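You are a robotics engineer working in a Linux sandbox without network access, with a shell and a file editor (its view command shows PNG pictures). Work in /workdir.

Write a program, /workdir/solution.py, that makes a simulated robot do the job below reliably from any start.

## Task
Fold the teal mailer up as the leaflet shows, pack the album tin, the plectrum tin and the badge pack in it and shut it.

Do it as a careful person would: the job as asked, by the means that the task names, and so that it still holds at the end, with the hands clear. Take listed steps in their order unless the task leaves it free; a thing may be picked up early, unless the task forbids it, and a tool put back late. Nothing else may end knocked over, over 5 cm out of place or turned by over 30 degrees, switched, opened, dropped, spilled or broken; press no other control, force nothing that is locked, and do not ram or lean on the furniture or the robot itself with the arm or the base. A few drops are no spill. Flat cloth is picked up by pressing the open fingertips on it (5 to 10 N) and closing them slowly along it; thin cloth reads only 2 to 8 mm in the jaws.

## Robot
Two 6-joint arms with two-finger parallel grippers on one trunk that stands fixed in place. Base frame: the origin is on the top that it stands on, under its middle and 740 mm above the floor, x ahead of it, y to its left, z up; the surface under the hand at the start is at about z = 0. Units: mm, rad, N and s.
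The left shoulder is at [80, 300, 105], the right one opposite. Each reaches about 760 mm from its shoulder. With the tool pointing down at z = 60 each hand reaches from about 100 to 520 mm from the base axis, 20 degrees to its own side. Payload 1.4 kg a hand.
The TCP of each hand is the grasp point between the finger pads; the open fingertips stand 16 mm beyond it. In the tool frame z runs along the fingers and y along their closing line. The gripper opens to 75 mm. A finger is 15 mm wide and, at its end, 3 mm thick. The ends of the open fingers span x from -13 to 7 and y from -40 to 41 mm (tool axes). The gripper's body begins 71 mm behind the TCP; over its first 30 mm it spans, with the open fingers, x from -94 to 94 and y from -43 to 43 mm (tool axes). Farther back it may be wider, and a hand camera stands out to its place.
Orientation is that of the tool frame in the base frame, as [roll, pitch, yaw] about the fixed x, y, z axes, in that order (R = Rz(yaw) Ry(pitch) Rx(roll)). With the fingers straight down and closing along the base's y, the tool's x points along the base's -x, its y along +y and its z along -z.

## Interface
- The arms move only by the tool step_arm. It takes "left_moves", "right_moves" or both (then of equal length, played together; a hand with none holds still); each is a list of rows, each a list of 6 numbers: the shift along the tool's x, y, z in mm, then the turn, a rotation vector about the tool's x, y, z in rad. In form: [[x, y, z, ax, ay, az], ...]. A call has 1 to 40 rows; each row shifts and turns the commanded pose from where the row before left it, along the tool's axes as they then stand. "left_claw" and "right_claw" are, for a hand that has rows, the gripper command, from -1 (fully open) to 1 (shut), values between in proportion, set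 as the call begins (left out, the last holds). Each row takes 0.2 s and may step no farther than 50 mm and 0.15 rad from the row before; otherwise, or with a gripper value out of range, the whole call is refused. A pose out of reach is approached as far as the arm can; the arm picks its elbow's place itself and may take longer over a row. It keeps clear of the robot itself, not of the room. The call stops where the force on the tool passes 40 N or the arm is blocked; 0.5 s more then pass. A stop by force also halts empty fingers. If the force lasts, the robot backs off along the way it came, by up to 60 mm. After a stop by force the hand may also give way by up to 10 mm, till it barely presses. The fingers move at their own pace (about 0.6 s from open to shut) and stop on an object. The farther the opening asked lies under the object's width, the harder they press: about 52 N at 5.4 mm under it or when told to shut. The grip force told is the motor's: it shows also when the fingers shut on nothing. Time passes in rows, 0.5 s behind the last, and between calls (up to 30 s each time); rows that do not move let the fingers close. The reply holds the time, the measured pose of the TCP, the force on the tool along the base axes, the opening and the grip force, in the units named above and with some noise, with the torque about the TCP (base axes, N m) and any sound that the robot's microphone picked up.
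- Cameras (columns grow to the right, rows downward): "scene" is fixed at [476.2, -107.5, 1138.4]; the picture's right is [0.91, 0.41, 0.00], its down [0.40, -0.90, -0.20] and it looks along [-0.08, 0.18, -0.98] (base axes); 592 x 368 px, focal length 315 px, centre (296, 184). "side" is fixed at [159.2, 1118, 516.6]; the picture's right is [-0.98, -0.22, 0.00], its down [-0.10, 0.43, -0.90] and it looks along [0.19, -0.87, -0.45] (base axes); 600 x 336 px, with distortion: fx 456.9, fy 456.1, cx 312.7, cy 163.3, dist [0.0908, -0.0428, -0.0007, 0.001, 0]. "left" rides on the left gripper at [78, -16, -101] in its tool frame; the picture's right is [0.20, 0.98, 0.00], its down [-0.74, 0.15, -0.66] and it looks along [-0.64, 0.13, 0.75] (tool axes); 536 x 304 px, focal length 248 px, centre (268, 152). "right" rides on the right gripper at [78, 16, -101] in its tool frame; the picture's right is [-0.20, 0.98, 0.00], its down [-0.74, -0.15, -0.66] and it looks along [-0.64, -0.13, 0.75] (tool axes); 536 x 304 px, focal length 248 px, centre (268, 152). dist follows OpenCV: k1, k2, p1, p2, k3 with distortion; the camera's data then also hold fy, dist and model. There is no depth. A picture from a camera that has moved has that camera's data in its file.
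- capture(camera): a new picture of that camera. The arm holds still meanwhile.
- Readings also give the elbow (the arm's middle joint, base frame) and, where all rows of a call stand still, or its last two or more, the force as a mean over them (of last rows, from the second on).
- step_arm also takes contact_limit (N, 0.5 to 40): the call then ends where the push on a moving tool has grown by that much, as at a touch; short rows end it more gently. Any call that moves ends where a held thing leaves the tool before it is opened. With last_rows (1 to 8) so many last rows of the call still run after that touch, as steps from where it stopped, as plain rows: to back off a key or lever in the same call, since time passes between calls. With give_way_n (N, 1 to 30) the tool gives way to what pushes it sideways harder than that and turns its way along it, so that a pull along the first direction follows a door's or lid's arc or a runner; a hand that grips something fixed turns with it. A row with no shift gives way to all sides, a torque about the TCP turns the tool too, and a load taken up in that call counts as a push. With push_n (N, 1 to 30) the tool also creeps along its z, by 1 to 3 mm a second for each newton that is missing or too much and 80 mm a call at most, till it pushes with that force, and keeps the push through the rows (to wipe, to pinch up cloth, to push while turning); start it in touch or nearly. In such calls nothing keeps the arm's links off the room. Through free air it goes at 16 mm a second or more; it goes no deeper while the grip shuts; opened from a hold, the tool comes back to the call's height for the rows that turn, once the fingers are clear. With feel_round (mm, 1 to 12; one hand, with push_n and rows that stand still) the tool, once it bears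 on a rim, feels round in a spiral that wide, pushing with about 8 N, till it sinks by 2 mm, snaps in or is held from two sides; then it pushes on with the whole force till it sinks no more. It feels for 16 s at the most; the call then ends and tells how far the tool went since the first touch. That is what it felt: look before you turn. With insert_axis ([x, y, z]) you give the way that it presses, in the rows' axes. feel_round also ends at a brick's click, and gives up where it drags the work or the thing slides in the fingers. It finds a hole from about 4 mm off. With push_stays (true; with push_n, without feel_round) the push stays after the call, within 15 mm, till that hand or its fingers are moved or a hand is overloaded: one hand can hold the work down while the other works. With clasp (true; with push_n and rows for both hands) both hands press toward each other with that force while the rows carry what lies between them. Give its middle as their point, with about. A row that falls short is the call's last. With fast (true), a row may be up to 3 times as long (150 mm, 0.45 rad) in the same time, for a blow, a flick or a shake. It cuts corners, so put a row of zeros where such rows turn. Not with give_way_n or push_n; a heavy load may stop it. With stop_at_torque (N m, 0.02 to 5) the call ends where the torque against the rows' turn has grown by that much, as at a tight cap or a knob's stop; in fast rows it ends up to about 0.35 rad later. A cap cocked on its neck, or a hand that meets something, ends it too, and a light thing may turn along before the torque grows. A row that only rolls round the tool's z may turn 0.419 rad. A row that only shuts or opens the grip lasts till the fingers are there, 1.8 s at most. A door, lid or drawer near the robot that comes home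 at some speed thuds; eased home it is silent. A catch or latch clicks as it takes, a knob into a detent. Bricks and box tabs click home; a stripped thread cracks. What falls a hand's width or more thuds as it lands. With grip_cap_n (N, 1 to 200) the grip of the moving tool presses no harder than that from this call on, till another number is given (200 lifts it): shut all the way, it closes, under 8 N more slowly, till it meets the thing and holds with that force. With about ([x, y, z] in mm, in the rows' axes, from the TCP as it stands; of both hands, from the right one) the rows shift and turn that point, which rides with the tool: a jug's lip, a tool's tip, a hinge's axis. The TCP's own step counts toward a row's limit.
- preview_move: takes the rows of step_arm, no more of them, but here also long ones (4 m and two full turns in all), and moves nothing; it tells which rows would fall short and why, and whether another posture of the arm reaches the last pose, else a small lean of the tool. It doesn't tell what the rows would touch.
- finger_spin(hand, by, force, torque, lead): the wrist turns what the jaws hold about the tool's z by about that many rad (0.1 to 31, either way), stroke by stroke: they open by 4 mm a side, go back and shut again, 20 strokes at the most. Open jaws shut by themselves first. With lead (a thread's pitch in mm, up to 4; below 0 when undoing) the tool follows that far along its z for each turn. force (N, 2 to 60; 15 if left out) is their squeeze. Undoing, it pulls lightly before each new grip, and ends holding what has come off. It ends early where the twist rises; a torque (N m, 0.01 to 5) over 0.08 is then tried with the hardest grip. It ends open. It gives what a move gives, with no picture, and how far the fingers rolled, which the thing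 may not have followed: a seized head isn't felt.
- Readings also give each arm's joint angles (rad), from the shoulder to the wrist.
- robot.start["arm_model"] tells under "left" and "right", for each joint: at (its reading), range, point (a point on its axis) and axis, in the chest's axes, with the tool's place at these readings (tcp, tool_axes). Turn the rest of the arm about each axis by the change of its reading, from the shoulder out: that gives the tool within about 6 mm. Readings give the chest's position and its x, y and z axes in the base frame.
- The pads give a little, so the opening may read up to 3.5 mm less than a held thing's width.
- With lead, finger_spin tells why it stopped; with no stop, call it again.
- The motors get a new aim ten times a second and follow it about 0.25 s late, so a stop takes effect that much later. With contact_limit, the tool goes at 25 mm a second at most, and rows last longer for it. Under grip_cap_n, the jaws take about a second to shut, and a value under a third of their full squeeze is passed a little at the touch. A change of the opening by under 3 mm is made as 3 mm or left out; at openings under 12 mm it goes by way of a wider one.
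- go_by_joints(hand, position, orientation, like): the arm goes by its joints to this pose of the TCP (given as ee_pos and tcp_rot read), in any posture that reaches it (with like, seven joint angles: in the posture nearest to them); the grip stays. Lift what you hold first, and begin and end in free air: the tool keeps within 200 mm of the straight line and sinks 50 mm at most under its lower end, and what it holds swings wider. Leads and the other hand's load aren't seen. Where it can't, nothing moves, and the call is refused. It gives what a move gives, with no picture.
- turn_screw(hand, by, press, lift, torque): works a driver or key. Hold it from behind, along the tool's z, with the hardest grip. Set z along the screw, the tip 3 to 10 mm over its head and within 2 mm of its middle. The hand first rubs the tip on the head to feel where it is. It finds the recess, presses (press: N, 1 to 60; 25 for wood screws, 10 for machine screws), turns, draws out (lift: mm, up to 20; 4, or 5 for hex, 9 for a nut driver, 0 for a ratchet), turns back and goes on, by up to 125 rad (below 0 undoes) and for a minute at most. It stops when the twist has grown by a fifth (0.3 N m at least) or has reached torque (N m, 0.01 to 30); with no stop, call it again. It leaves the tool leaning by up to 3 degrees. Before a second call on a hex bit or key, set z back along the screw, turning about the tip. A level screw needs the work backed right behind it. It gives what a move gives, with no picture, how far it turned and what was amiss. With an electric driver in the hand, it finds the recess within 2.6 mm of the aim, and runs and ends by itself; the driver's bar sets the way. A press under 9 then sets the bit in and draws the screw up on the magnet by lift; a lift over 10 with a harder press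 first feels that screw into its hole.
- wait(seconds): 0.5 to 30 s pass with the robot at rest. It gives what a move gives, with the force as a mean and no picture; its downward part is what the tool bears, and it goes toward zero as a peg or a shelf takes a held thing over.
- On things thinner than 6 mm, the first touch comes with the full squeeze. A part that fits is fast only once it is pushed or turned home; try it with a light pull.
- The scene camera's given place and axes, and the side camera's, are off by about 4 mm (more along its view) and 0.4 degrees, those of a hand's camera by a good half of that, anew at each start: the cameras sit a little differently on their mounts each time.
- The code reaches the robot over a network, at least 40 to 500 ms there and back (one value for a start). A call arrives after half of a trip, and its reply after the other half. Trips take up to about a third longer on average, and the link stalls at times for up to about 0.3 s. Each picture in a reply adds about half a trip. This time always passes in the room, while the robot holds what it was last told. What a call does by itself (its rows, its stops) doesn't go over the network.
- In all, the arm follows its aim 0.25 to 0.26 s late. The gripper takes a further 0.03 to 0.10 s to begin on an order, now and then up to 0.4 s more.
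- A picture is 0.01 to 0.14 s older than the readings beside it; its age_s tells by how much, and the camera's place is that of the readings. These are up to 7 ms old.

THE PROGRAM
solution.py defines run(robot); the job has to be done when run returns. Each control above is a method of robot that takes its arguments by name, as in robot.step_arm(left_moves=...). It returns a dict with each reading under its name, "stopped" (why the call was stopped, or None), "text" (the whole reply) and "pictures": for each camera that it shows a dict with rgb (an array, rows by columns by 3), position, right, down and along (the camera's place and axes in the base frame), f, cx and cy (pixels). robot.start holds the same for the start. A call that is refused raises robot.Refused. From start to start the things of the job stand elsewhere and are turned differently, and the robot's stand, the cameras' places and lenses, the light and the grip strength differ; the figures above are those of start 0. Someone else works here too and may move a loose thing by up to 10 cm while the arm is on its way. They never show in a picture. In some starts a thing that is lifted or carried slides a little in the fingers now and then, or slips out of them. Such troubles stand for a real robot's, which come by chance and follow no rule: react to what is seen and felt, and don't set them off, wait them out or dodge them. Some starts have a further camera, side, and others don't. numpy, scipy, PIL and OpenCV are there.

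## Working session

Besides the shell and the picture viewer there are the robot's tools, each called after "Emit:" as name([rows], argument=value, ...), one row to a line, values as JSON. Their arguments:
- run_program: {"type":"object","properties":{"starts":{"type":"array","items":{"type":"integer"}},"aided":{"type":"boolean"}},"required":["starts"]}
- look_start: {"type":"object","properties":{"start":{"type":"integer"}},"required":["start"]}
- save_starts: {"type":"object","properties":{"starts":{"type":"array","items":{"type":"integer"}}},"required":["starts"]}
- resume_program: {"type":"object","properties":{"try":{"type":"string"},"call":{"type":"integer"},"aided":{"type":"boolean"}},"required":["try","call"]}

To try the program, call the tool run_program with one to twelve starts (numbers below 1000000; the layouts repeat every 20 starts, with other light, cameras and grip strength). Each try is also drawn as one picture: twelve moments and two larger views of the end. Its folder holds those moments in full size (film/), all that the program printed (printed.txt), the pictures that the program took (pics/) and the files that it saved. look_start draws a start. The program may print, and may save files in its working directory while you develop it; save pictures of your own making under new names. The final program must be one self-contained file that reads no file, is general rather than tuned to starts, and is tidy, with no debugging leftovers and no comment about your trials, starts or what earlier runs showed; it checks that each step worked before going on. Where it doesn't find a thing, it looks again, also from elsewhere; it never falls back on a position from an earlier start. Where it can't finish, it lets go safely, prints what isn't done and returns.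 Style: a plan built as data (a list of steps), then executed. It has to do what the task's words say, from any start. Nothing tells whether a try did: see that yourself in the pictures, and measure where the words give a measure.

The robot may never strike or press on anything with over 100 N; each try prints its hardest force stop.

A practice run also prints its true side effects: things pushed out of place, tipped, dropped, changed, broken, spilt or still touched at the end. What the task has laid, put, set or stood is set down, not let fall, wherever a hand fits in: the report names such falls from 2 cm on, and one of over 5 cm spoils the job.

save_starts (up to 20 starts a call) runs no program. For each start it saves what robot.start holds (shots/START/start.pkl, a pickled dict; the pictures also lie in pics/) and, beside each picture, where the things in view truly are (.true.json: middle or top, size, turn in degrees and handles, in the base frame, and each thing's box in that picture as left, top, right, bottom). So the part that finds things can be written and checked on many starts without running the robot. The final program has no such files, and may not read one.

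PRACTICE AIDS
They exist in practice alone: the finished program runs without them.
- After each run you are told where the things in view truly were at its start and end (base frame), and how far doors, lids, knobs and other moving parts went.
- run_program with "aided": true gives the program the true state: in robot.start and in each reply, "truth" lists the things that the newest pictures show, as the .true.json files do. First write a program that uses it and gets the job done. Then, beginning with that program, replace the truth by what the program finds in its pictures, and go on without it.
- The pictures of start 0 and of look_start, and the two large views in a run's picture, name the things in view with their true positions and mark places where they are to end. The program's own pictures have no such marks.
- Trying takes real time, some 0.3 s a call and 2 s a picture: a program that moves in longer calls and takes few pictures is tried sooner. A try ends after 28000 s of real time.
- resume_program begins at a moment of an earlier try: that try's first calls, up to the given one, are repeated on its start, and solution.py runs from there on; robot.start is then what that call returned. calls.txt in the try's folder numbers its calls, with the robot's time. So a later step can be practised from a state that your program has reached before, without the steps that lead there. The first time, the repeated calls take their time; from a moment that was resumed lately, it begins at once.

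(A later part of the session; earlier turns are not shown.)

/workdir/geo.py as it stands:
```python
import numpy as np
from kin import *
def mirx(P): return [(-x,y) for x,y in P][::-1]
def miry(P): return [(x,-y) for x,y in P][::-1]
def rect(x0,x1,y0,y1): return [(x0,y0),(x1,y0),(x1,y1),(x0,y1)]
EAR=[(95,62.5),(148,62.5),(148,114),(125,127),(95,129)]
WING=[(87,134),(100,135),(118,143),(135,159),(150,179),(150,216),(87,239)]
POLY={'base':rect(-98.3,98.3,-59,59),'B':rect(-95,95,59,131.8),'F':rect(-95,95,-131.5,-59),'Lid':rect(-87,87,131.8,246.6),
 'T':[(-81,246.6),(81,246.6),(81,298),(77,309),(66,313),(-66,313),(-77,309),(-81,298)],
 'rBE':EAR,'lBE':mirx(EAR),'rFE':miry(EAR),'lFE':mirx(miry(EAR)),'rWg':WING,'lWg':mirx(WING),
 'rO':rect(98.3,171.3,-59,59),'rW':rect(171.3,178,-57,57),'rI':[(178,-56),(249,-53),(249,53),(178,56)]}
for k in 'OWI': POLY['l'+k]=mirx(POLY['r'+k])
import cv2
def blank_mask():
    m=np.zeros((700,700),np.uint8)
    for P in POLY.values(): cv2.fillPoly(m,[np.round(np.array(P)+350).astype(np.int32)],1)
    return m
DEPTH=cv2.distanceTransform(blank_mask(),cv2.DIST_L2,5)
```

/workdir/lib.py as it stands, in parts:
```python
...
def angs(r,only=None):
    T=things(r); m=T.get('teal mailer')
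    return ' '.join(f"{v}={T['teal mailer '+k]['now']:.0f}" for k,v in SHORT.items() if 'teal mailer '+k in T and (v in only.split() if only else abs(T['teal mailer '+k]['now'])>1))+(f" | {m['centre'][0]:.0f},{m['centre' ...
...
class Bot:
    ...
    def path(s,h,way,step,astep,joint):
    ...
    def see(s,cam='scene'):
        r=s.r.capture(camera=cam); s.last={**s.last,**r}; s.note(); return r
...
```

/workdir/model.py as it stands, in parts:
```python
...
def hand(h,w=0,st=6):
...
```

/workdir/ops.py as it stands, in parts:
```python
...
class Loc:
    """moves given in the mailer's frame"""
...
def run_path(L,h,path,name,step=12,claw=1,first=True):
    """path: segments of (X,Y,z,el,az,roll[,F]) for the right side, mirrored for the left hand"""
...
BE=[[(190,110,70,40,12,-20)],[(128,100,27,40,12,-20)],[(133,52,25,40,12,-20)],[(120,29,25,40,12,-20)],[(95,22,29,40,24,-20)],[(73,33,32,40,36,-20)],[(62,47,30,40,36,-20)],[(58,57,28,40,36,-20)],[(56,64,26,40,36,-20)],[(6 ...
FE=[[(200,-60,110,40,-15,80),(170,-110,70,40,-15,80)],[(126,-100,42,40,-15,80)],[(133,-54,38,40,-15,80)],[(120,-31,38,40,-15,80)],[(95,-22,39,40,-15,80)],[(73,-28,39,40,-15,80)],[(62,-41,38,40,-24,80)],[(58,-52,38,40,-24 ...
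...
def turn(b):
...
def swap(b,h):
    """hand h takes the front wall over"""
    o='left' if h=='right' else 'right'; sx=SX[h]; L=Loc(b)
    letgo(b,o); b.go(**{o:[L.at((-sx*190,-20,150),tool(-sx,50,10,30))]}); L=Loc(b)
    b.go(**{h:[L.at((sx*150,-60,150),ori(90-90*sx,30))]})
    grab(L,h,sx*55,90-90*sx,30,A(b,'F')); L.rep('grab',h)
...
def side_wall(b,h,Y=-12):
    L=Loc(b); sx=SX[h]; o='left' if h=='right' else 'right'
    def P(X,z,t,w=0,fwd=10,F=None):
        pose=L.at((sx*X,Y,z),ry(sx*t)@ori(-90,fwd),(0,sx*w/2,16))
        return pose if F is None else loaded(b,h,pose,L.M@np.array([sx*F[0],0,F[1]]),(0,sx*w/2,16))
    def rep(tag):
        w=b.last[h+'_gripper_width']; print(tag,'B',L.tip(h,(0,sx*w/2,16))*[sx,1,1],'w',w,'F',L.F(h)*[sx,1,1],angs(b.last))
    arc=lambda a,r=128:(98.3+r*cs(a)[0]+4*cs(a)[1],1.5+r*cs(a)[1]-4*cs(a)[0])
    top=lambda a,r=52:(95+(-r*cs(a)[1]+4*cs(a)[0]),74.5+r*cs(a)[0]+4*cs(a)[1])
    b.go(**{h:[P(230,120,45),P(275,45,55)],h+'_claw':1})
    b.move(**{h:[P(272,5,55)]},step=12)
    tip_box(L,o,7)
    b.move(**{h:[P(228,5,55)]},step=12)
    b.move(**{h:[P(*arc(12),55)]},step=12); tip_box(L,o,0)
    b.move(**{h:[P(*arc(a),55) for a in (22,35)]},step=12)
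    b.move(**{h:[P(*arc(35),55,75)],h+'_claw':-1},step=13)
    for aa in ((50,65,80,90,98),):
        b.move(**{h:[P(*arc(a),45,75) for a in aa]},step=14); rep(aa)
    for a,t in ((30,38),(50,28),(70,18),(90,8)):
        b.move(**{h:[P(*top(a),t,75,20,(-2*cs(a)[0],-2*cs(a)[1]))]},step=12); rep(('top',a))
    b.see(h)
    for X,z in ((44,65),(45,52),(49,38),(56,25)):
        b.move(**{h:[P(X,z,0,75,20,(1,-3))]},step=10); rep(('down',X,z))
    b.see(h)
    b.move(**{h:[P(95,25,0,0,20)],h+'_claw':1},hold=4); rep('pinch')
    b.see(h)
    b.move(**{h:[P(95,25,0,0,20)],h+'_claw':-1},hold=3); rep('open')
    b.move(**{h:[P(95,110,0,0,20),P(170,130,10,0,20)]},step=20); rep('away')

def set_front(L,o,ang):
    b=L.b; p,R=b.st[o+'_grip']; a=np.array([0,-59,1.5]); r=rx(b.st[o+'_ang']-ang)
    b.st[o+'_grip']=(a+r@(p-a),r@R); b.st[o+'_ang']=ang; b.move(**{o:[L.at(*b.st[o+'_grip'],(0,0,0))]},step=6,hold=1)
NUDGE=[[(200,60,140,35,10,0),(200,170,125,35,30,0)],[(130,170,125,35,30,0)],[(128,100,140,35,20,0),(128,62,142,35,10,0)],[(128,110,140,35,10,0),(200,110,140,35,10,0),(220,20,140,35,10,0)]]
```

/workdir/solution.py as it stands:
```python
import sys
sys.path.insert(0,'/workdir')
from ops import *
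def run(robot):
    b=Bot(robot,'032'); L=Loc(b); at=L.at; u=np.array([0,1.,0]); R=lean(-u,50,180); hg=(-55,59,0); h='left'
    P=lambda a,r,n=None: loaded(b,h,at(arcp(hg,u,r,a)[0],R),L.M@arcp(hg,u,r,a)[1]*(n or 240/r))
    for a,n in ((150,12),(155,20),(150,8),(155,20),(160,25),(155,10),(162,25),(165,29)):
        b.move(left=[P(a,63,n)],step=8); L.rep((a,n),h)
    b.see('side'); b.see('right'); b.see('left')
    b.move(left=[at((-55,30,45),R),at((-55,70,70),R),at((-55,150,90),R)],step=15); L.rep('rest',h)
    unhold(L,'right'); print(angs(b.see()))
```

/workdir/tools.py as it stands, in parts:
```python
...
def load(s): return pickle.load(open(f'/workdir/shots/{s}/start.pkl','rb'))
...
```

View /workdir/start0/pics/000_scene.png

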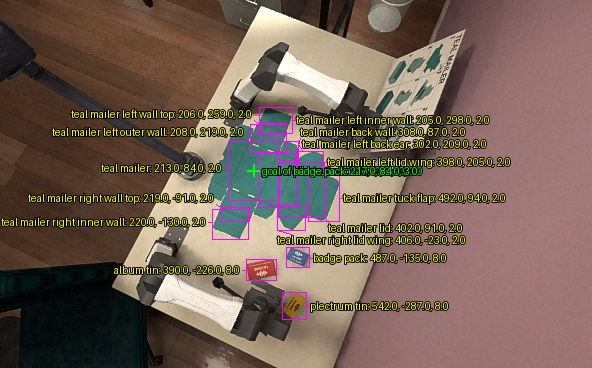

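```bash
cd /workdir; for r in 033 034 035 036; do echo == $r; cat runs/${r}_start0/solution.py; tail -30 runs/${r}_start0/printed.txt | cut -c1-220; done
```

```text
== 033
import sys
sys.path.insert(0,'/workdir')
from ops import *
def run(robot):
    b=Bot(robot,'032'); b.see()
    turn(b); L=Loc(b)
    run_path(L,'left',BE,'BE'); run_path(L,'left',FE,'FE'); b.see('side')
    swap(b,'left'); L=Loc(b)
    run_path(L,'right',BE,'BE'); run_path(L,'right',FE,'FE'); b.see('side')
    print(angs(b.see()))
BE [170   0 110] tip [170.4  -1.7 108. ] F [-3.1 -2.3 -1.8] B=65 F=77 lBE=85 lFE=-19 rFE=-19 | 302,-2,2 -91 t0
FE [ 122 -102   42] tip [ 121.5 -100.5   46.6] F [ 0.6 -0.3  1.7] B=65 F=77 lBE=85 lFE=-19 rBE=-5 rFE=-19 | 302,-1,2 -91 t0
FE [133 -54  38] tip [132.  -62.8  40.7] F [-1.7 -4.3  0.1] B=65 F=77 lBE=85 lFE=17 rBE=-5 rFE=-19 | 302,-1,2 -91 t0
FE [120 -31  38] tip [121.3 -43.2  40.7] F [ 0.9 -6.6  0.5] B=65 F=78 lBE=85 lFE=46 rBE=-5 rFE=-19 | 302,-2,2 -91 t0
FE [ 95 -22  39] tip [100.1 -30.6  36.4] F [ 3.2 -4.3 -0.5] B=65 F=78 lBE=85 lFE=75 rFE=-19 | 302,-2,2 -91 t0
FE [ 73 -28  39] tip [ 80.4 -31.8  36.7] F [ 3.1 -0.1 -0.4] B=65 F=78 lBE=85 lFE=110 rFE=-19 | 302,-2,2 -91 t0
FE [ 62 -41  38] tip [ 68.4 -38.1  35.2] F [ 2.4 -4.9 -0.2] B=65 F=77 lBE=85 lFE=135 rBE=-5 rFE=-19 | 302,-2,2 -91 t0
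FE [ 58 -52  38] tip [ 61.8 -45.3  35.3] F [ 0.5  5.6 -0.3] B=65 F=77 lBE=85 lFE=153 rBE=-5 rFE=-19 | 302,-1,2 -91 t0
FE [ 56 -60  38] tip [ 57.3 -52.2  37.4] F [0.1 4.2 0.4] B=65 F=77 lBE=85 lFE=167 rBE=-5 rFE=-19 | 302,-1,2 -91 t0
FE [170   0 110] tip [167.4  -2.6 110.7] F [-1.4 -4.1 -1.8] B=65 F=77 lBE=85 lFE=85 rFE=-19 | 302,-1,2 -91 t0
grab l [-45.9 -68.1  49.8] F[2.  0.7 3.3] B=65 F=80 lBE=85 lFE=85 rFE=-19 | 302,-1,2 -90 t0
BE [122 105  27] tip [125.2 107.1  30.8] F [1.8 0.8 1. ] B=65 F=80 lBE=85 lFE=85 rBE=-5 | 303,-1,2 -90 t0
BE [133  52  25] tip [133.2  54.8  21.6] F [ 0.7  5.  -1.4] F=80 lBE=85 lFE=85 rBE=14 rFE=-19 | 300,-3,2 -92 t0
BE [120  29  25] tip [125.4  37.8  21. ] F [ 2.6  7.  -1.3] F=80 lBE=85 lFE=85 rBE=40 rFE=-19 | 299,-4,2 -92 t0
BE [95 22 29] tip [100.  26.  25.] F [ 2.4  6.3 -1.4] B=86 F=80 lBE=85 lFE=85 rBE=92 rFE=-19 | 300,-3,2 -91 t0
BE [73 33 32] tip [75.7 34.3 26.3] F [ 0.8  3.8 -0.9] B=81 F=80 Lid=4 lBE=85 lFE=85 rBE=128 rFE=-19 | 301,-2,2 -91 t0
BE [62 47 30] tip [66.5 42.6 25.4] F [ 3.3 -5.2  2. ] B=74 F=80 Lid=4 lBE=85 lFE=85 rBE=137 rFE=-19 | 303,-1,2 -90 t0
BE [58 57 28] tip [62.1 52.  24.3] F [ 3.5 -3.6  2.5] B=65 F=80 Lid=4 lBE=85 lFE=85 rBE=149 rFE=-19 | 303,0,2 -90 t0
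BE [56 64 26] tip [59.3 59.1 21.7] F [ 1.4 -4.2  2. ] B=62 F=80 Lid=4 lBE=85 lFE=85 rBE=162 rFE=-19 | 303,0,2 -90 t0
BE [170   0 110] tip [170.6  -0.8 105.6] F [-2.4 -2.8 -1.2] F=80 lBE=85 lFE=85 rBE=82 rFE=-19 | 303,0,2 -90 t0
FE [ 122 -102   42] tip [ 120.4 -100.5   44.9] F [1.9 0.1 2.2] B=62 F=80 lBE=85 lFE=85 rBE=82 rFE=-19 | 303,0,2 -90 t0
FE [133 -54  38] tip [131.  -63.7  36.8] F [-1.3 -5.1 -0.3] B=62 F=80 lBE=85 lFE=85 rBE=82 rFE=22 | 304,1,2 -90 t0
FE [120 -31  38] tip [123.4 -43.6  37.1] F [ 0.9 -4.3 -0.4] B=62 F=80 lBE=85 lFE=85 rBE=82 rFE=47 | 306,2,2 -89 t0
FE [ 95 -22  39] tip [102.3 -31.3  33.7] F [ 3.8 -1.3 -0.3] B=62 F=80 lBE=85 lFE=85 rBE=82 rFE=84 | 306,2,2 -89 t0
FE [ 73 -28  39] tip [ 78.8 -30.4  34.5] F [ 2.4  0.5 -1. ] B=62 F=80 lBE=85 lFE=85 rBE=82 rFE=126 | 307,2,2 -89 t0
FE [ 62 -41  38] tip [ 67.5 -36.8  34.7] F [ 1.2 -4.8 -0.7] B=62 F=80 lBE=85 lFE=85 rBE=82 rFE=146 | 306,2,2 -89 t0
FE [ 58 -52  38] tip [ 59.6 -43.5  33.7] F [-0.3  5.9 -0.2] B=63 F=80 lBE=85 lFE=85 rBE=82 rFE=160 | 306,2,2 -89 t0
FE [ 56 -60  38] tip [ 57.1 -51.5  34. ] F [-0.9  6.9  1.2] B=63 F=80 lBE=85 lFE=85 rBE=82 rFE=172 | 306,2,2 -89 t0
FE [170   0 110] tip [168.5  -2.2 108.4] F [-2.  -1.8 -1.2] F=80 lBE=85 lFE=85 rBE=82 rFE=88 | 306,2,2 -89 t0
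F=80 lBE=85 lFE=85 rBE=82 rFE=88 | 306,2,2 -89 t0
== 034
import sys
sys.path.insert(0,'/workdir')
from ops import *
def run(robot):
    b=Bot(robot,'033'); b.see()
    side_wall(b,'right')
    b.see('side'); print(angs(b.see()))
35 B [209.1 -13.6  62.3] w 0.0 F [ 1.9  1.7 -3. ] B=63 F=79 lBE=85 lFE=85 rBE=82 rFE=88 rO=22 rW=9 rI=9 | 309,3,3 -88 t1
open B [205.8 -13.2  70.9] w 74.8 F [-0.8 -1.2  0.9] B=63 F=79 lBE=85 lFE=85 rBE=82 rFE=88 rO=29 rW=6 rI=6 | 309,2,3 -88 t1
(50, 65, 80) B [126.3 -14.  119.7] w 74.8 F [ 2.8  0.4 -0.7] F=79 lBE=85 lFE=85 rBE=82 rFE=88 rO=72 rW=7 rI=7 | 309,3,3 -88 t1
(90,) B [105.3 -13.4 123.1] w 74.8 F [ 1.2  1.8 -1.8] F=79 lBE=85 lFE=85 rBE=85 rFE=88 rO=82 rW=7 rI=6 | 309,3,3 -88 t1
(98,) B [ 87.8 -11.6 125.4] w 74.8 F [ 2.8  2.4 -0.5] F=79 lBE=85 lFE=85 rBE=90 rFE=90 rO=90 rW=6 rI=6 | 309,3,3 -88 t1
('top', 30) B [ 72.7 -10.3 122.1] w 74.8 F [1.2 1.2 4. ] F=79 lBE=85 lFE=85 rBE=96 rFE=106 rO=93 rW=12 rI=11 | 309,3,3 -88 t1
('top', 50) B [ 58.3 -11.4 110.8] w 74.8 F [ 3.5 -2.9 -0.6] F=79 lBE=85 lFE=85 rBE=98 rFE=108 rO=93 rW=30 rI=14 | 309,3,3 -88 t1
('top', 70) B [ 48.3 -11.2  95.9] w 74.8 F [ 1.2 -0.8  1.3] F=79 lBE=85 lFE=85 rBE=101 rFE=107 rO=93 rW=52 rI=14 | 309,3,3 -88 t1
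('top', 90) B [ 44.7 -11.2  78.1] w 74.8 F [ 3.6 -2.2  1.6] B=63 F=79 lBE=85 lFE=85 rBE=103 rFE=107 rO=93 rW=62 rI=27 | 309,3,2 -88 t1
('down', 44, 55) B [ 46.4 -11.5  61.5] w 74.8 F [ 4.8 -3.6  6.5] B=63 F=79 lBE=85 lFE=85 rBE=103 rFE=118 rO=95 rW=42 rI=66 | 309,3,2 -88 t0
('down', 48, 38) B [40.4 -8.2 53.9] w 74.8 F [ 0.   0.7 10.8] B=63 F=79 lBE=85 lFE=85 rBE=101 rFE=115 rO=94 rW=32 rI=82 | 309,3,2 -88 t0
('down', 56, 25) B [35.4 -4.5 45.2] w 75.0 F [-2.9 -0.7  9.9] B=63 F=79 lBE=85 lFE=85 rBE=100 rFE=112 rO=94 rW=24 rI=93 | 309,3,2 -88 t0
pinch B [66.3 -3.1 39.5] w 35.0 F [1.6 0.3 5.4] B=63 F=79 lBE=85 lFE=85 rBE=90 rFE=90 rO=90 rW=27 rI=117 | 310,4,2 -88 t0
open B [63.4 -1.7 40.3] w 39.3 F [-1.  -0.3  8.1] B=63 F=79 lBE=85 lFE=85 rBE=89 rFE=89 rO=89 rW=31 rI=110 | 310,4,2 -88 t0
NOTE 313.1 ['stopped in row 5 (right hand): the held thing left the tool; the commanded pose is now the measured one']
Traceback (most recent call last):
  File "solution.py", line 6, in run
    side_wall(b,'right')
    ~~~~~~~~~^^^^^^^^^^^
  File "/workdir/ops.py", line 217, in side_wall
    b.move(**{h:[P(95,110,0,0,20),P(170,130,10,0,20)]},step=20); rep('away')
    ~~~~~~^^^^^^^^^^^^^^^^^^^^^^^^^^^^^^^^^^^^^^^^^^^^^^^^^^^^^
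  File "/workdir/lib.py", line 92, in move
    s.save(); raise RuntimeError('stopped %s'%s.last['stopped'])
              ^^^^^^^^^^^^^^^^^^^^^^^^^^^^^^^^^^^^^^^^^^^^^^^^^^
RuntimeError: stopped stopped in row 5 (right hand): the held thing left the tool; the commanded pose is now the measured one
== 035
import sys
sys.path.insert(0,'/workdir')
from ops import *
def run(robot):
    b=Bot(robot,'033'); L=Loc(b)
    set_front(L,'left',92); print(angs(b.see()))
    run_path(L,'right',NUDGE,'nudge'); print(angs(b.see()))
    side_wall(b,'right')
    b.see('side'); print(angs(b.see()))
F=92 lBE=85 lFE=85 rBE=82 rFE=88 | 310,2,3 -87 t1
nudge [130 170 125] tip [134.9 171.  116. ] F [1.2 4.4 1. ] B=63 F=92 Lid=4 lBE=85 lFE=85 rBE=82 rFE=88 | 310,1,3 -87 t1
nudge [128  62 142] tip [133.7  68.4 131.9] F [-0.  -0.2 -0.4] B=90 F=92 Lid=4 lBE=85 lFE=85 rBE=82 rFE=88 rWg=8 | 310,2,3 -87 t1
nudge [220  20 140] tip [220.   24.5 134.3] F [1.  3.8 0.9] B=77 F=92 lBE=85 lFE=85 rWg=2 | 310,1,3 -87 t1
B=77 F=92 lBE=85 lFE=85 rWg=2 | 310,1,3 -87 t1
(50, 65, 80, 90, 98) B [ 87.3 -10.4 125.4] w 74.8 F [2.7 3.2 1.2] F=92 lBE=85 lFE=85 rBE=90 rFE=90 rO=90 rW=7 rI=6 rWg=1 | 314,1,4 -85 t2
('top', 30) B [ 73.1 -10.3 119.8] w 74.8 F [3.5 5.8 3.4] F=92 lBE=85 lFE=85 rBE=91 rFE=90 rO=90 rW=17 rI=14 rWg=1 | 314,3,3 -85 t1
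('top', 50) B [ 59.  -11.2 108.3] w 74.8 F [ 4.  -2.5 -0.1] F=92 lBE=85 lFE=85 rBE=93 rFE=90 rO=90 rW=38 rI=14 rWg=1 | 314,4,3 -85 t1
('top', 70) B [ 50.  -11.9  93.2] w 74.8 F [ 4.7 -3.6  0. ] F=92 lBE=85 lFE=85 rBE=96 rFE=90 rO=90 rW=58 rI=14 rWg=1 | 314,4,3 -85 t1
('top', 90) B [ 47.7 -12.1  78.1] w 74.8 F [ 4.3 -3.3  1.3] F=92 lBE=85 lFE=85 rBE=97 rFE=90 rO=90 rW=62 rI=31 rWg=1 | 314,4,3 -85 t1
('down', 44, 55) B [ 47.1 -12.1  76.3] w 74.5 F [ 5.2 -3.6 13.7] F=92 lBE=85 lFE=85 rBE=98 rFE=90 rO=90 rW=62 rI=31 rWg=1 | 316,5,2 -86 t1
('down', 48, 38) B [ 47.7 -11.9  72.3] w 74.3 F [ 4.1 -3.8 23.9] F=92 lBE=85 lFE=85 rBE=98 rFE=90 rO=90 rW=62 rI=31 rWg=1 | 317,5,2 -86 t0
('down', 56, 25) B [ 48.6 -12.1  69.5] w 74.3 F [ 5.  -7.1 27.7] F=92 lBE=85 lFE=85 rBE=98 rFE=90 rO=90 rW=62 rI=31 rWg=1 | 317,5,2 -86 t0
pinch B [82.1 -4.1 57.6] w 15.9 F [ 4.4 -5.5 19.5] F=91 lBE=85 lFE=85 rBE=90 rFE=90 rO=90 rW=44 rI=112 rWg=1 | 320,7,2 -85 t0
open B [52.5 -6.  31.1] w 75.0 F [-2.2  0.8  2.9] B=76 F=91 lBE=85 lFE=85 rBE=89 rFE=90 rO=89 rW=43 rI=99 | 320,7,2 -85 t0
away B [132.7 -10.3 133.6] w 75.0 F [-2.2  2.5  3.1] B=76 F=92 lBE=85 lFE=85 rFE=88 rO=51 rW=33 rI=56 rWg=1 | 319,6,2 -85 t0
B=76 F=92 lBE=85 lFE=85 rFE=88 rO=51 rW=33 rI=56 rWg=1 | 319,6,2 -85 t0
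== 036
import sys
sys.path.insert(0,'/workdir')
from ops import *
def run(robot):
    b=Bot(robot,'033'); L=Loc(b)
    set_front(L,'left',87); print(angs(b.see()))
    run_path(L,'right',NUDGE,'nudge'); print(angs(b.see()))
    side_wall(b,'right')
    b.see('side'); print(angs(b.see()))
F=89 lBE=85 lFE=85 rBE=82 rFE=88 | 309,3,2 -87 t0
nudge [130 170 125] tip [135.  170.8 116.1] F [1.2 4.3 0.9] B=63 F=89 Lid=4 lBE=85 lFE=85 rBE=82 rFE=88 | 309,3,2 -87 t0
nudge [128  62 142] tip [133.9  67.2 133.4] F [-0.9 -3.6 -3.1] B=91 F=89 Lid=4 lBE=85 lFE=85 rBE=82 rFE=88 rWg=2 | 308,3,2 -87 t0
nudge [220  20 140] tip [221.2  24.2 135. ] F [0.9 3.6 0. ] B=78 F=89 lBE=85 lFE=85 rWg=2 | 308,3,2 -87 t0
B=78 F=89 lBE=85 lFE=85 rWg=2 | 308,3,2 -87 t0
(50, 65, 80, 90, 98) B [ 87.  -10.3 126.5] w 74.8 F [1.7 2.5 0.5] F=89 lBE=85 lFE=85 rBE=89 rFE=90 rO=89 rW=7 rI=6 rWg=2 | 310,6,2 -85 t0
('top', 30) B [ 71.7  -9.9 121.7] w 74.8 F [1.5 4.3 3.3] F=89 lBE=85 lFE=85 rBE=91 rFE=90 rO=90 rW=15 rI=14 rWg=2 | 310,7,2 -85 t0
('top', 50) B [ 58.4 -11.  109.9] w 74.8 F [ 3.5 -1.4 -0.5] F=89 lBE=85 lFE=85 rBE=92 rFE=90 rO=90 rW=34 rI=14 rWg=2 | 310,7,2 -85 t0
('top', 70) B [ 47.9 -11.3  94. ] w 74.8 F [ 4.  -3.2 -0.1] F=89 lBE=85 lFE=85 rBE=96 rFE=90 rO=90 rW=56 rI=14 rWg=1 | 310,7,2 -85 t0
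('top', 90) B [ 44.6 -11.5  77.1] w 74.8 F [ 3.2 -4.  -0.4] F=89 lBE=85 lFE=85 rBE=98 rFE=90 rO=90 rW=63 rI=29 rWg=1 | 310,7,2 -85 t0
('down', 44, 65) B [ 48.5 -10.7  63.1] w 74.8 F [ 1.  -1.5  3.6] F=89 lBE=85 lFE=85 rBE=97 rFE=90 rO=90 rW=58 rI=52 rWg=1 | 310,7,2 -85 t0
('down', 45, 52) B [ 49.6 -11.1  54.3] w 74.8 F [0.1 0.6 4.4] F=89 lBE=85 lFE=85 rBE=95 rFE=90 rO=90 rW=54 rI=67 rWg=1 | 310,7,2 -85 t0
('down', 49, 38) B [ 49.6 -10.7  40.4] w 75.0 F [-1.9 -0.6  4.8] B=75 F=89 lBE=85 lFE=85 rBE=93 rFE=90 rO=90 rW=50 rI=82 | 310,7,2 -85 t0
('down', 56, 25) B [ 50.  -10.3  29.1] w 75.0 F [-2.3 -0.6  4.4] B=75 F=89 lBE=85 lFE=85 rBE=89 rFE=89 rO=89 rW=47 rI=92 | 310,7,2 -85 t0
pinch B [91.  -9.7 27.5] w 10.6 F [-2.8  2.5  4.3] B=76 F=89 lBE=85 lFE=85 rBE=90 rFE=90 rO=90 rW=52 rI=124 | 311,5,2 -85 t0
open B [50.  -9.  31.4] w 75.0 F [-2.   0.7  0.7] B=76 F=89 lBE=85 lFE=85 rBE=89 rFE=89 rO=89 rW=38 rI=98 | 311,3,2 -86 t0
away B [132.5  -9.  134.1] w 75.0 F [-1.9  2.   1.8] F=89 lBE=85 lFE=85 rBE=82 rFE=88 rO=51 rW=31 rI=66 rWg=1 | 311,3,2 -86 t0
F=89 lBE=85 lFE=85 rBE=82 rFE=88 rO=51 rW=31 rI=66 rWg=1 | 311,3,2 -86 t0
```

```bash
cd /workdir; cat > solution.py <<'E'
import sys
sys.path.insert(0,'/workdir')
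from ops import *
def run(robot):
    b=Bot(robot,'037'); b.see()
    turn(b); L=Loc(b)
    run_path(L,'left',BE,'BE'); run_path(L,'left',FE,'FE'); print(angs(b.see()))
    swap(b,'left'); L=Loc(b)
    run_path(L,'right',BE,'BE'); run_path(L,'right',FE,'FE'); b.see('side')
    print(angs(b.see())); L=Loc(b)
    set_front(L,'left',87); print(angs(b.see()))
    run_path(L,'right',NUDGE,'nudge'); print(angs(b.see()))
    side_wall(b,'right')
    b.see('side'); print(angs(b.see()))
E
```

```text
(no output)
```

Emit:
resume_program(try="037_start0", call=121, aided=true)

```text
start 0: the program crashed; ended at 317 s after 84 calls; force stops 1, the hardest at 40 N; side effects: mo box front is still touched; picture: runs/038_start0/film.png
truly, at the start (base frame, mm): teal mailer middle [213.0, 84.0, 2.0], turned -88.0 degrees; album tin middle [390.0, -226.0, 8.0], turned -145.0 degrees; teal mailer inside top [217.0, 84.0, 3.0], turned -88.0 degrees; plectrum tin middle [542.0, -287.0, 8.0], turned -101.0 degrees; badge pack middle [487.0, -135.0, 8.0], turned 1.0 degrees; teal mailer left lid wing middle [398.0, 205.0, 2.0], turned to 0.0 degrees (shut 90.0, open 0.0); teal mailer left back ear middle [302.0, 209.0, 2.0], turned to 0.0 degrees (shut 90.0, open 0.0); teal mailer left inner wall middle [205.0, 298.0, 2.0], turned to 0.0 degrees (shut 90.0, open 0.0); teal mailer left wall top middle [206.0, 259.0, 2.0], turned to 0.0 degrees (shut 90.0, open 0.0); teal mailer lid middle [402.0, 91.0, 2.0], turned to -0.0 degrees (shut 90.0, open 0.0); teal mailer left outer wall middle [208.0, 219.0, 2.0], turned to -0.0 degrees (shut 90.0, open 0.0); teal mailer tuck flap middle [492.0, 94.0, 2.0], turned to -0.0 degrees (shut 90.0, open 0.0); teal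 mailer back wall middle [308.0, 87.0, 2.0], turned to -0.0 degrees (shut 90.0, open 0.0); teal mailer right inner wall middle [220.0, -130.0, 2.0], turned to 0.0 degrees (shut 90.0, open 0.0); teal mailer right lid wing middle [406.0, -23.0, 2.0], turned to 0.0 degrees (shut 90.0, open 0.0); teal mailer right wall top middle [219.0, -91.0, 2.0], turned to 0.0 degrees (shut 90.0, open 0.0)
truly, at the end (base frame, mm): teal mailer middle [313.0, 3.0, 12.0], turned -86.0 degrees; album tin middle [231.0, -420.0, 8.0], turned -180.0 degrees; teal mailer inside top [317.0, 3.0, 13.0], turned -86.0 degrees; plectrum tin middle [437.0, -417.0, 8.0], turned -177.0 degrees; badge pack middle [333.0, -421.0, 8.0], turned 0.0 degrees; teal mailer left front ear middle [273.0, 103.0, 37.0], turned to 78.4 degrees (shut 90.0, open 0.0); teal mailer front wall middle [254.0, 2.0, 48.0], turned to 89.4 degrees (shut 90.0, open 0.0); teal mailer right inner wall middle [329.0, -210.0, 33.0], turned to -0.0 degrees (shut 90.0, open 0.0); teal mailer left back ear middle [338.0, 105.0, 36.0], turned to 86.1 degrees (shut 90.0, open 0.0); teal mailer left outer wall middle [304.0, 137.0, 2.0], turned to 5.7 degrees (shut 90.0, open 0.0); teal mailer right wall top middle [326.0, -171.0, 29.0], turned to 0.1 degrees (shut 90.0, open 0.0); teal mailer left wall top middle [301.0, 177.0, 2.0], turned to 0.8 degrees (shut 90.0, open 0.0); teal mailer back wall middle [371.0, 11.0, 48.0], turned to 91.6 degrees (shut 90.0, open 0.0); teal mailer left lid wing middle [359.0, 133.0, 130.0], turned to 0.3 degrees (shut 90.0, open 0.0); teal mailer right outer wall middle [323.0, -131.0, 25.0], turned to 0.2 degrees (shut 90.0, open 0.0); teal mailer lid middle [367.0, 20.0, 141.0], turned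 to 0.9 degrees (shut 90.0, open 0.0)
truly, parts that move: teal mailer left lid wing turns from 90 (shut) to 0 (open) degrees: 0 at the start, 0 to 0.3 on the way, 0.3 at the end; teal mailer left back ear turns from 90 (shut) to 0 (open) degrees: 0 at the start, -52.5 to 169.7 on the way, 86.1 at the end; teal mailer left inner wall turns from 90 (shut) to 0 (open) degrees: 0 at the start, 0 to 0 on the way, -0 at the end; teal mailer left wall top turns from 90 (shut) to 0 (open) degrees: 0 at the start, 0 to 1.1 on the way, 0.8 at the end; teal mailer lid turns from 90 (shut) to 0 (open) degrees: -0 at the start, -6.4 to 5.1 on the way, 0.9 at the end; teal mailer left outer wall turns from 90 (shut) to 0 (open) degrees: -0 at the start, -0.5 to 5.8 on the way, 5.7 at the end; teal mailer tuck flap turns from 90 (shut) to 0 (open) degrees: -0 at the start, -0 to 13 on the way, 12.9 at the end; teal mailer back wall turns from 90 (shut) to 0 (open) degrees: -0 at the start, -0 to 155.5 on the way, 91.6 at the end
73 F=73 lBE=86 lFE=78 rBE=83 rFE=-14 | 310,-1,2 -90 t0
FE [133 -54  38] tip [130.7 -65.4  39.3] F [-1.7 -6.  -0.1] B=73 F=72 lBE=86 lFE=78 rBE=83 rFE=26 | 311,0,2 -89 t0
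FE [120 -31  38] tip [121.  -45.1  39.1] F [ 1.5 -4.2  0.2] B=74 F=72 lBE=86 lFE=78 rBE=83 rFE=53 | 312,1,2 -89 t0
FE [ 95 -22  39] tip [101.4 -31.1  35.9] F [ 3.4 -3.6 -1.6] F=72 lBE=86 lFE=78 rBE=83 rFE=85 | 312,1,2 -89 t0
FE [ 73 -28  39] tip [ 79.5 -30.3  35.9] F [2.4 0.5 0.7] B=74 F=72 lBE=86 lFE=78 rBE=83 rFE=120 | 312,1,2 -89 t0
FE [ 62 -41  38] tip [ 68.5 -37.2  34.9] F [ 1.8 -1.5 -0.2] B=74 F=72 lBE=86 lFE=78 rBE=83 rFE=140 | 312,1,2 -89 t0
FE [ 58 -52  38] tip [ 61.3 -46.2  33.2] F [ 1.1  5.2 -0.6] B=74 F=72 lBE=86 lFE=78 rBE=83 rFE=157 | 312,1,2 -89 t0
FE [ 56 -60  38] tip [ 57.  -52.   35.3] F [0.  3.4 0.2] B=74 F=72 lBE=86 lFE=78 rBE=83 rFE=165 | 312,1,2 -89 t0
FE [170   0 110] tip [168.9  -1.9 109.3] F [-1.8 -3.4 -0.6] F=73 lBE=86 lFE=78 rBE=83 rFE=85 | 311,0,2 -89 t0
F=73 lBE=86 lFE=78 rBE=83 rFE=85 | 311,0,2 -89 t0
F=88 lBE=86 lFE=78 rBE=83 rFE=85 | 313,0,2 -87 t1
nudge [130 170 125] tip [134.9 170.1 116.7] F [1.  4.6 0.4] B=74 F=88 lBE=86 lFE=78 rBE=83 rFE=85 | 313,0,3 -87 t1
nudge [128  62 142] tip [132.9  66.1 134.2] F [-1.6 -0.8 -2.1] B=92 F=89 lBE=86 lFE=78 rBE=83 rFE=85 rWg=4 | 312,-1,3 -88 t0
nudge [220  20 140] tip [221.2  23.5 134.6] F [2.6 4.5 0.9] B=92 F=89 lBE=86 lFE=78 rWg=1 | 312,-1,3 -87 t1
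B=92 F=89 lBE=86 lFE=78 rWg=1 | 312,-1,3 -87 t1
NOTE 316.7 ['stops so far: 1, the hardest at 40 N', 'stopped in row 3 (right hand): the force on the tool passed its limit at 40 N (the readings are from after the stop); the commanded pose is now the measured one']
Traceback (most recent call last):
  File "solution.py", line 13, in run
    side_wall(b,'right')
    ~~~~~~~~~^^^^^^^^^^^
  File "/workdir/ops.py", line 201, in side_wall
    b.move(**{h:[P(228,5,55)]},step=12)
    ~~~~~~^^^^^^^^^^^^^^^^^^^^^^^^^^^^^
  File "/workdir/lib.py", line 92, in move
    s.save(); raise RuntimeError('stopped %s'%s.last['stopped'])
              ^^^^^^^^^^^^^^^^^^^^^^^^^^^^^^^^^^^^^^^^^^^^^^^^^^
RuntimeError: stopped stopped in row 3 (right hand): the force on the tool passed its limit at 40 N (the readings are from after the stop); the commanded pose is now the measured one
```

```bash
cd /workdir; cut -c1-200 runs/038_start0/printed.txt | head -40; tail -12 runs/038_start0/calls.txt
```

```text
grab r [-18.1 -73.   44. ] F[ 0.5 -0.4  2.1] B=92 F=72 T=13 lBE=-26 lFE=-18 lW=1 rFE=-18 | 342,-86,2 -4 t0
B=91 F=72 lBE=-26 lFE=-18 lW=1 rFE=-14 | 318,-25,3 -55 t1
grab r [ 48.9 -73.9  45.8] F[-0.5 -0.4  2.6] B=90 F=71 T=13 lFE=-18 rBE=-26 rFE=-14 | 320,-24,2 -55 t0
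B=90 F=70 lFE=-17 rBE=-26 rFE=-14 | 305,-1,2 -90 t0
BE [122 105  27] tip [122.5 106.5  33.3] F [2.4 0.9 1.3] B=90 F=70 lBE=-26 rFE=-14 | 305,-1,2 -90 t0
BE [133  52  25] tip [130.3  53.8  25.3] F [-0.8  5.2 -1.2] B=92 F=70 lBE=13 lFE=-17 rFE=-14 | 304,-1,2 -89 t0
BE [120  29  25] tip [123.2  36.4  26.2] F [ 2.7  5.5 -0.5] B=94 F=70 lBE=38 lFE=-17 rFE=-14 | 304,-1,2 -89 t0
BE [95 22 29] tip [104.2  37.   28.6] F [3.9 1.9 0.5] B=93 F=71 lBE=66 lFE=-17 rFE=-14 | 304,-1,2 -89 t0
BE [73 33 32] tip [76.  32.3 28.6] F [2.8 2.4 2. ] B=89 F=70 lBE=120 lFE=-17 rFE=-14 | 306,-3,2 -91 t0
BE [62 47 30] tip [65.1 40.2 27. ] F [ 3.4 -4.3  0.6] B=87 F=70 lBE=141 lFE=-17 rFE=-14 | 306,-3,2 -91 t0
BE [58 57 28] tip [60.3 49.6 25.2] F [ 2.1 -4.7 -1.8] B=79 F=70 lBE=155 lFE=-16 rFE=-14 | 309,-5,2 -92 t0
BE [56 64 26] tip [58.7 54.1 20.7] F [ 2.4 -6.9  1.1] B=78 F=70 lBE=170 lFE=-16 rFE=-14 | 309,-5,2 -92 t0
BE [170   0 110] tip [169.5  -0.9 108.5] F [-3.1 -3.7 -2.1] B=78 F=70 lBE=86 lFE=-15 rFE=-14 | 307,-4,2 -91 t0
FE [ 122 -102   42] tip [ 123.1 -100.8   46.4] F [-0.1  2.3  0.9] B=78 F=70 lBE=86 lFE=-15 rBE=-25 rFE=-14 | 307,-4,2 -91 t0
FE [133 -54  38] tip [131.5 -67.5  42.9] F [-2.7 -4.6 -1.2] B=78 F=70 lBE=86 lFE=22 rBE=-25 rFE=-14 | 307,-5,2 -91 t0
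FE [120 -31  38] tip [121.8 -44.1  41.8] F [ 0.9 -6.1 -0.5] B=78 F=70 lBE=86 lFE=51 rFE=-14 | 308,-5,2 -91 t0
FE [ 95 -22  39] tip [ 99.5 -29.4  39.4] F [ 2.5 -4.3 -0.9] B=78 F=70 lBE=86 lFE=77 rFE=-14 | 308,-5,2 -91 t0
FE [ 73 -28  39] tip [ 77.7 -29.9  39.7] F [ 0.6  1.7 -0.2] B=78 F=70 lBE=86 lFE=107 rFE=-14 | 308,-5,2 -91 t0
FE [ 62 -41  38] tip [ 65.7 -36.1  38.1] F [1.2 0.3 0. ] B=78 F=70 lBE=86 lFE=126 rFE=-14 | 307,-5,2 -91 t0
FE [ 58 -52  38] tip [ 59.  -43.7  38.4] F [-1.5  7.9  0.5] B=78 F=70 lBE=86 lFE=141 rFE=-14 | 307,-4,2 -91 t0
FE [ 56 -60  38] tip [ 56.1 -51.9  37.5] F [0.3 4.2 0.3] B=78 F=70 lBE=86 lFE=154 rFE=-14 | 307,-4,2 -91 t0
FE [170   0 110] tip [167.9  -1.9 111.3] F [-1.5 -2.7 -1.6] B=78 F=70 lBE=86 lFE=78 rFE=-14 | 307,-4,2 -91 t0
B=78 F=70 lBE=86 lFE=78 rFE=-14 | 307,-4,2 -91 t0
grab l [-46.8 -73.   48.3] F[-0.9 -0.6  1.7] B=78 F=73 lBE=86 lFE=78 rFE=-14 | 307,-3,2 -90 t0
BE [122 105  27] tip [126.3 106.3  29.5] F [ 0.2 -0.3  1. ] B=78 F=73 lBE=86 lFE=78 rBE=-25 | 307,-3,2 -90 t0
BE [133  52  25] tip [133.7  52.7  22. ] F [ 0.9  4.6 -1.5] F=73 lBE=86 lFE=78 rBE=21 rFE=-14 | 307,-3,2 -91 t0
BE [120  29  25] tip [125.2  35.1  21.1] F [ 1.9  4.9 -1.4] F=73 lBE=86 lFE=78 rBE=45 rFE=-14 | 307,-3,2 -91 t0
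BE [95 22 29] tip [99.6 24.  22.8] F [ 2.6  5.9 -2.6] B=92 F=73 lBE=86 lFE=78 rBE=89 rFE=-14 | 307,-3,2 -91 t0
BE [73 33 32] tip [76.8 32.7 24.4] F [ 0.9  3.4 -0.9] B=90 F=73 lBE=86 lFE=78 rBE=124 rFE=-14 | 308,-2,2 -90 t0
BE [62 47 30] tip [67.8 41.  22.7] F [ 3.2 -2.6  1.1] B=88 F=73 lBE=86 lFE=78 rBE=138 rFE=-14 | 309,-2,2 -90 t0
BE [58 57 28] tip [63.9 50.4 21.7] F [ 3.9 -5.2  2.4] B=79 F=72 lBE=86 lFE=78 rBE=150 rFE=-14 | 310,-1,2 -90 t0
BE [56 64 26] tip [60.8 58.  20.8] F [ 2.9 -3.6  1.3] B=73 F=72 lBE=86 lFE=78 rBE=163 rFE=-14 | 310,-1,2 -90 t0
BE [170   0 110] tip [170.7  -0.8 105.7] F [-4.7 -3.6 -1.9] F=72 lBE=86 lFE=78 rBE=83 rFE=-14 | 310,-1,2 -90 t0
FE [ 122 -102   42] tip [ 121.5 -101.5   44.4] F [ 1.4 -0.1  2.2] B=73 F=73 lBE=86 lFE=78 rBE=83 rFE=-14 | 310,-1,2 -90 t0
FE [133 -54  38] tip [130.7 -65.4  39.3] F [-1.7 -6.  -0.1] B=73 F=72 lBE=86 lFE=78 rBE=83 rFE=26 | 311,0,2 -89 t0
FE [120 -31  38] tip [121.  -45.1  39.1] F [ 1.5 -4.2  0.2] B=74 F=72 lBE=86 lFE=78 rBE=83 rFE=53 | 312,1,2 -89 t0
FE [ 95 -22  39] tip [101.4 -31.1  35.9] F [ 3.4 -3.6 -1.6] F=72 lBE=86 lFE=78 rBE=83 rFE=85 | 312,1,2 -89 t0
FE [ 73 -28  39] tip [ 79.5 -30.3  35.9] F [2.4 0.5 0.7] B=74 F=72 lBE=86 lFE=78 rBE=83 rFE=120 | 312,1,2 -89 t0
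FE [ 62 -41  38] tip [ 68.5 -37.2  34.9] F [ 1.8 -1.5 -0.2] B=74 F=72 lBE=86 lFE=78 rBE=83 rFE=140 | 312,1,2 -89 t0
FE [ 58 -52  38] tip [ 61.3 -46.2  33.2] F [ 1.1  5.2 -0.6] B=74 F=72 lBE=86 lFE=78 rBE=83 rFE=157 | 312,1,2 -89 t0
194 299.0 s step_arm
195 299.1 s capture
196 302.8 s step_arm
197 304.5 s step_arm
198 306.9 s step_arm
199 311.3 s step_arm
200 311.3 s capture
201 311.4 s capture
202 313.1 s step_arm
203 314.4 s step_arm
204 315.6 s step_arm
205 316.7 s step_arm
```

View /workdir/runs/038_start0/film.png

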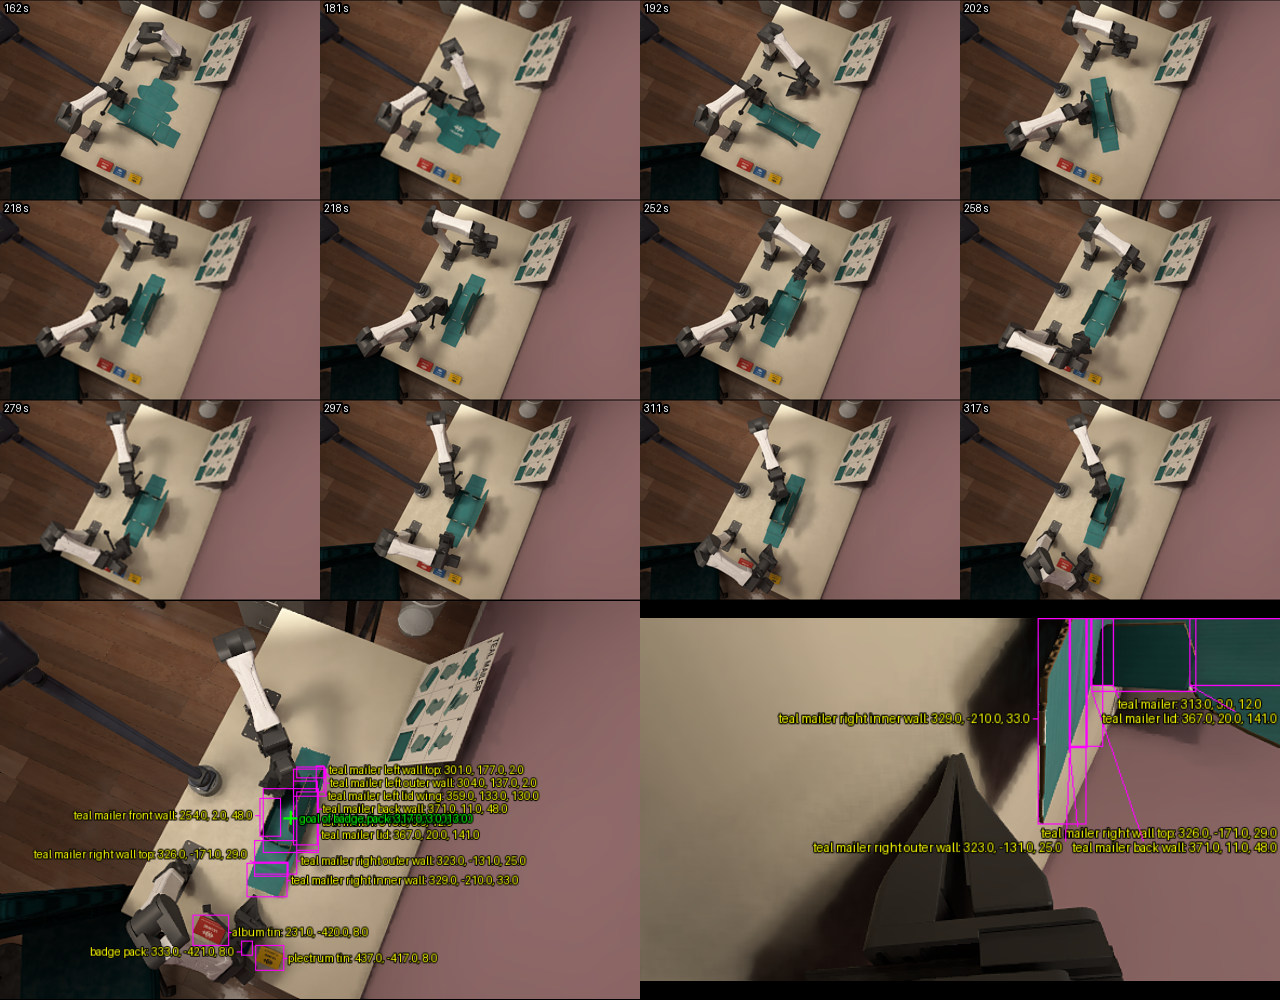

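```bash
cd /workdir; cat > tmp/d.py <<'E'
import pickle,sys,numpy as np
sys.path.insert(0,'/workdir')
import model
np.set_printoptions(precision=1,suppress=True,linewidth=170)
f=open(sys.argv[1]+'/data.pkl','rb'); D=[]
try:
    while 1: D.append(pickle.load(f))
except EOFError: pass
for d in D[-int(sys.argv[2]):]:
    for h,c,m,q,F,T in d:
        P=m[0]+model.hand(h,0)@m[1].T
        print(h,'cmd tip',c[0]+c[1]@[0,0,16],'tip',m[0]+m[1]@[0,0,16],'F',np.array(F),'T',T,'low',P[P[:,2].argmin()],'q',q.round(2))
E
python tmp/d.py runs/038_start0 4
```

```text
right cmd tip [ 314.4 -276.2   45. ] tip [ 313.1 -278.7   45.7] F [-1.9  2.6  0.3] T [-0.05, 0.07, -0.05] low [ 306.2 -279.7   42.7] q [-0.4  0.4  2.   1.2  0.7 -0.6]
right cmd tip [ 314.3 -273.3    5. ] tip [ 312.7 -277.1    4.9] F [ 0.2 -1.9  2.3] T [-0.02, 0.08, 0.06] low [ 305.8 -278.2    1.8] q [-0.4  0.4  2.1  1.   0.7 -0.6]
left cmd tip [248.   48.7  51.5] tip [249.2  50.6  51.4] F [ 3.1 -2.1  1.3] T [0.22, -0.05, -0.05] low [246.2  56.1  47.1] q [ 0.8 -0.2  2.3  0.5  1.2 -0.6]
right cmd tip [ 311.9 -229.3    5. ] tip [ 310.7 -265.     3.2] F [-0.7 -0.7  1.1] T [0.08, 0.0, -0.01] low [ 303.8 -265.9    0.3] q [-0.4  0.4  2.1  1.   0.6 -0.5]
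```

```bash
cd /workdir; sed -i 's/P(272,5,55)/P(272,14,55)/; s/P(228,5,55)/P(228,14,55)/' ops.py; cat > solution.py <<'E'
import sys
sys.path.insert(0,'/workdir')
from ops import *
def run(robot):
    b=Bot(robot,'038'); b.see()
    side_wall(b,'right')
    b.see('side'); print(angs(b.see()))
E
```

```text
(no output)
```

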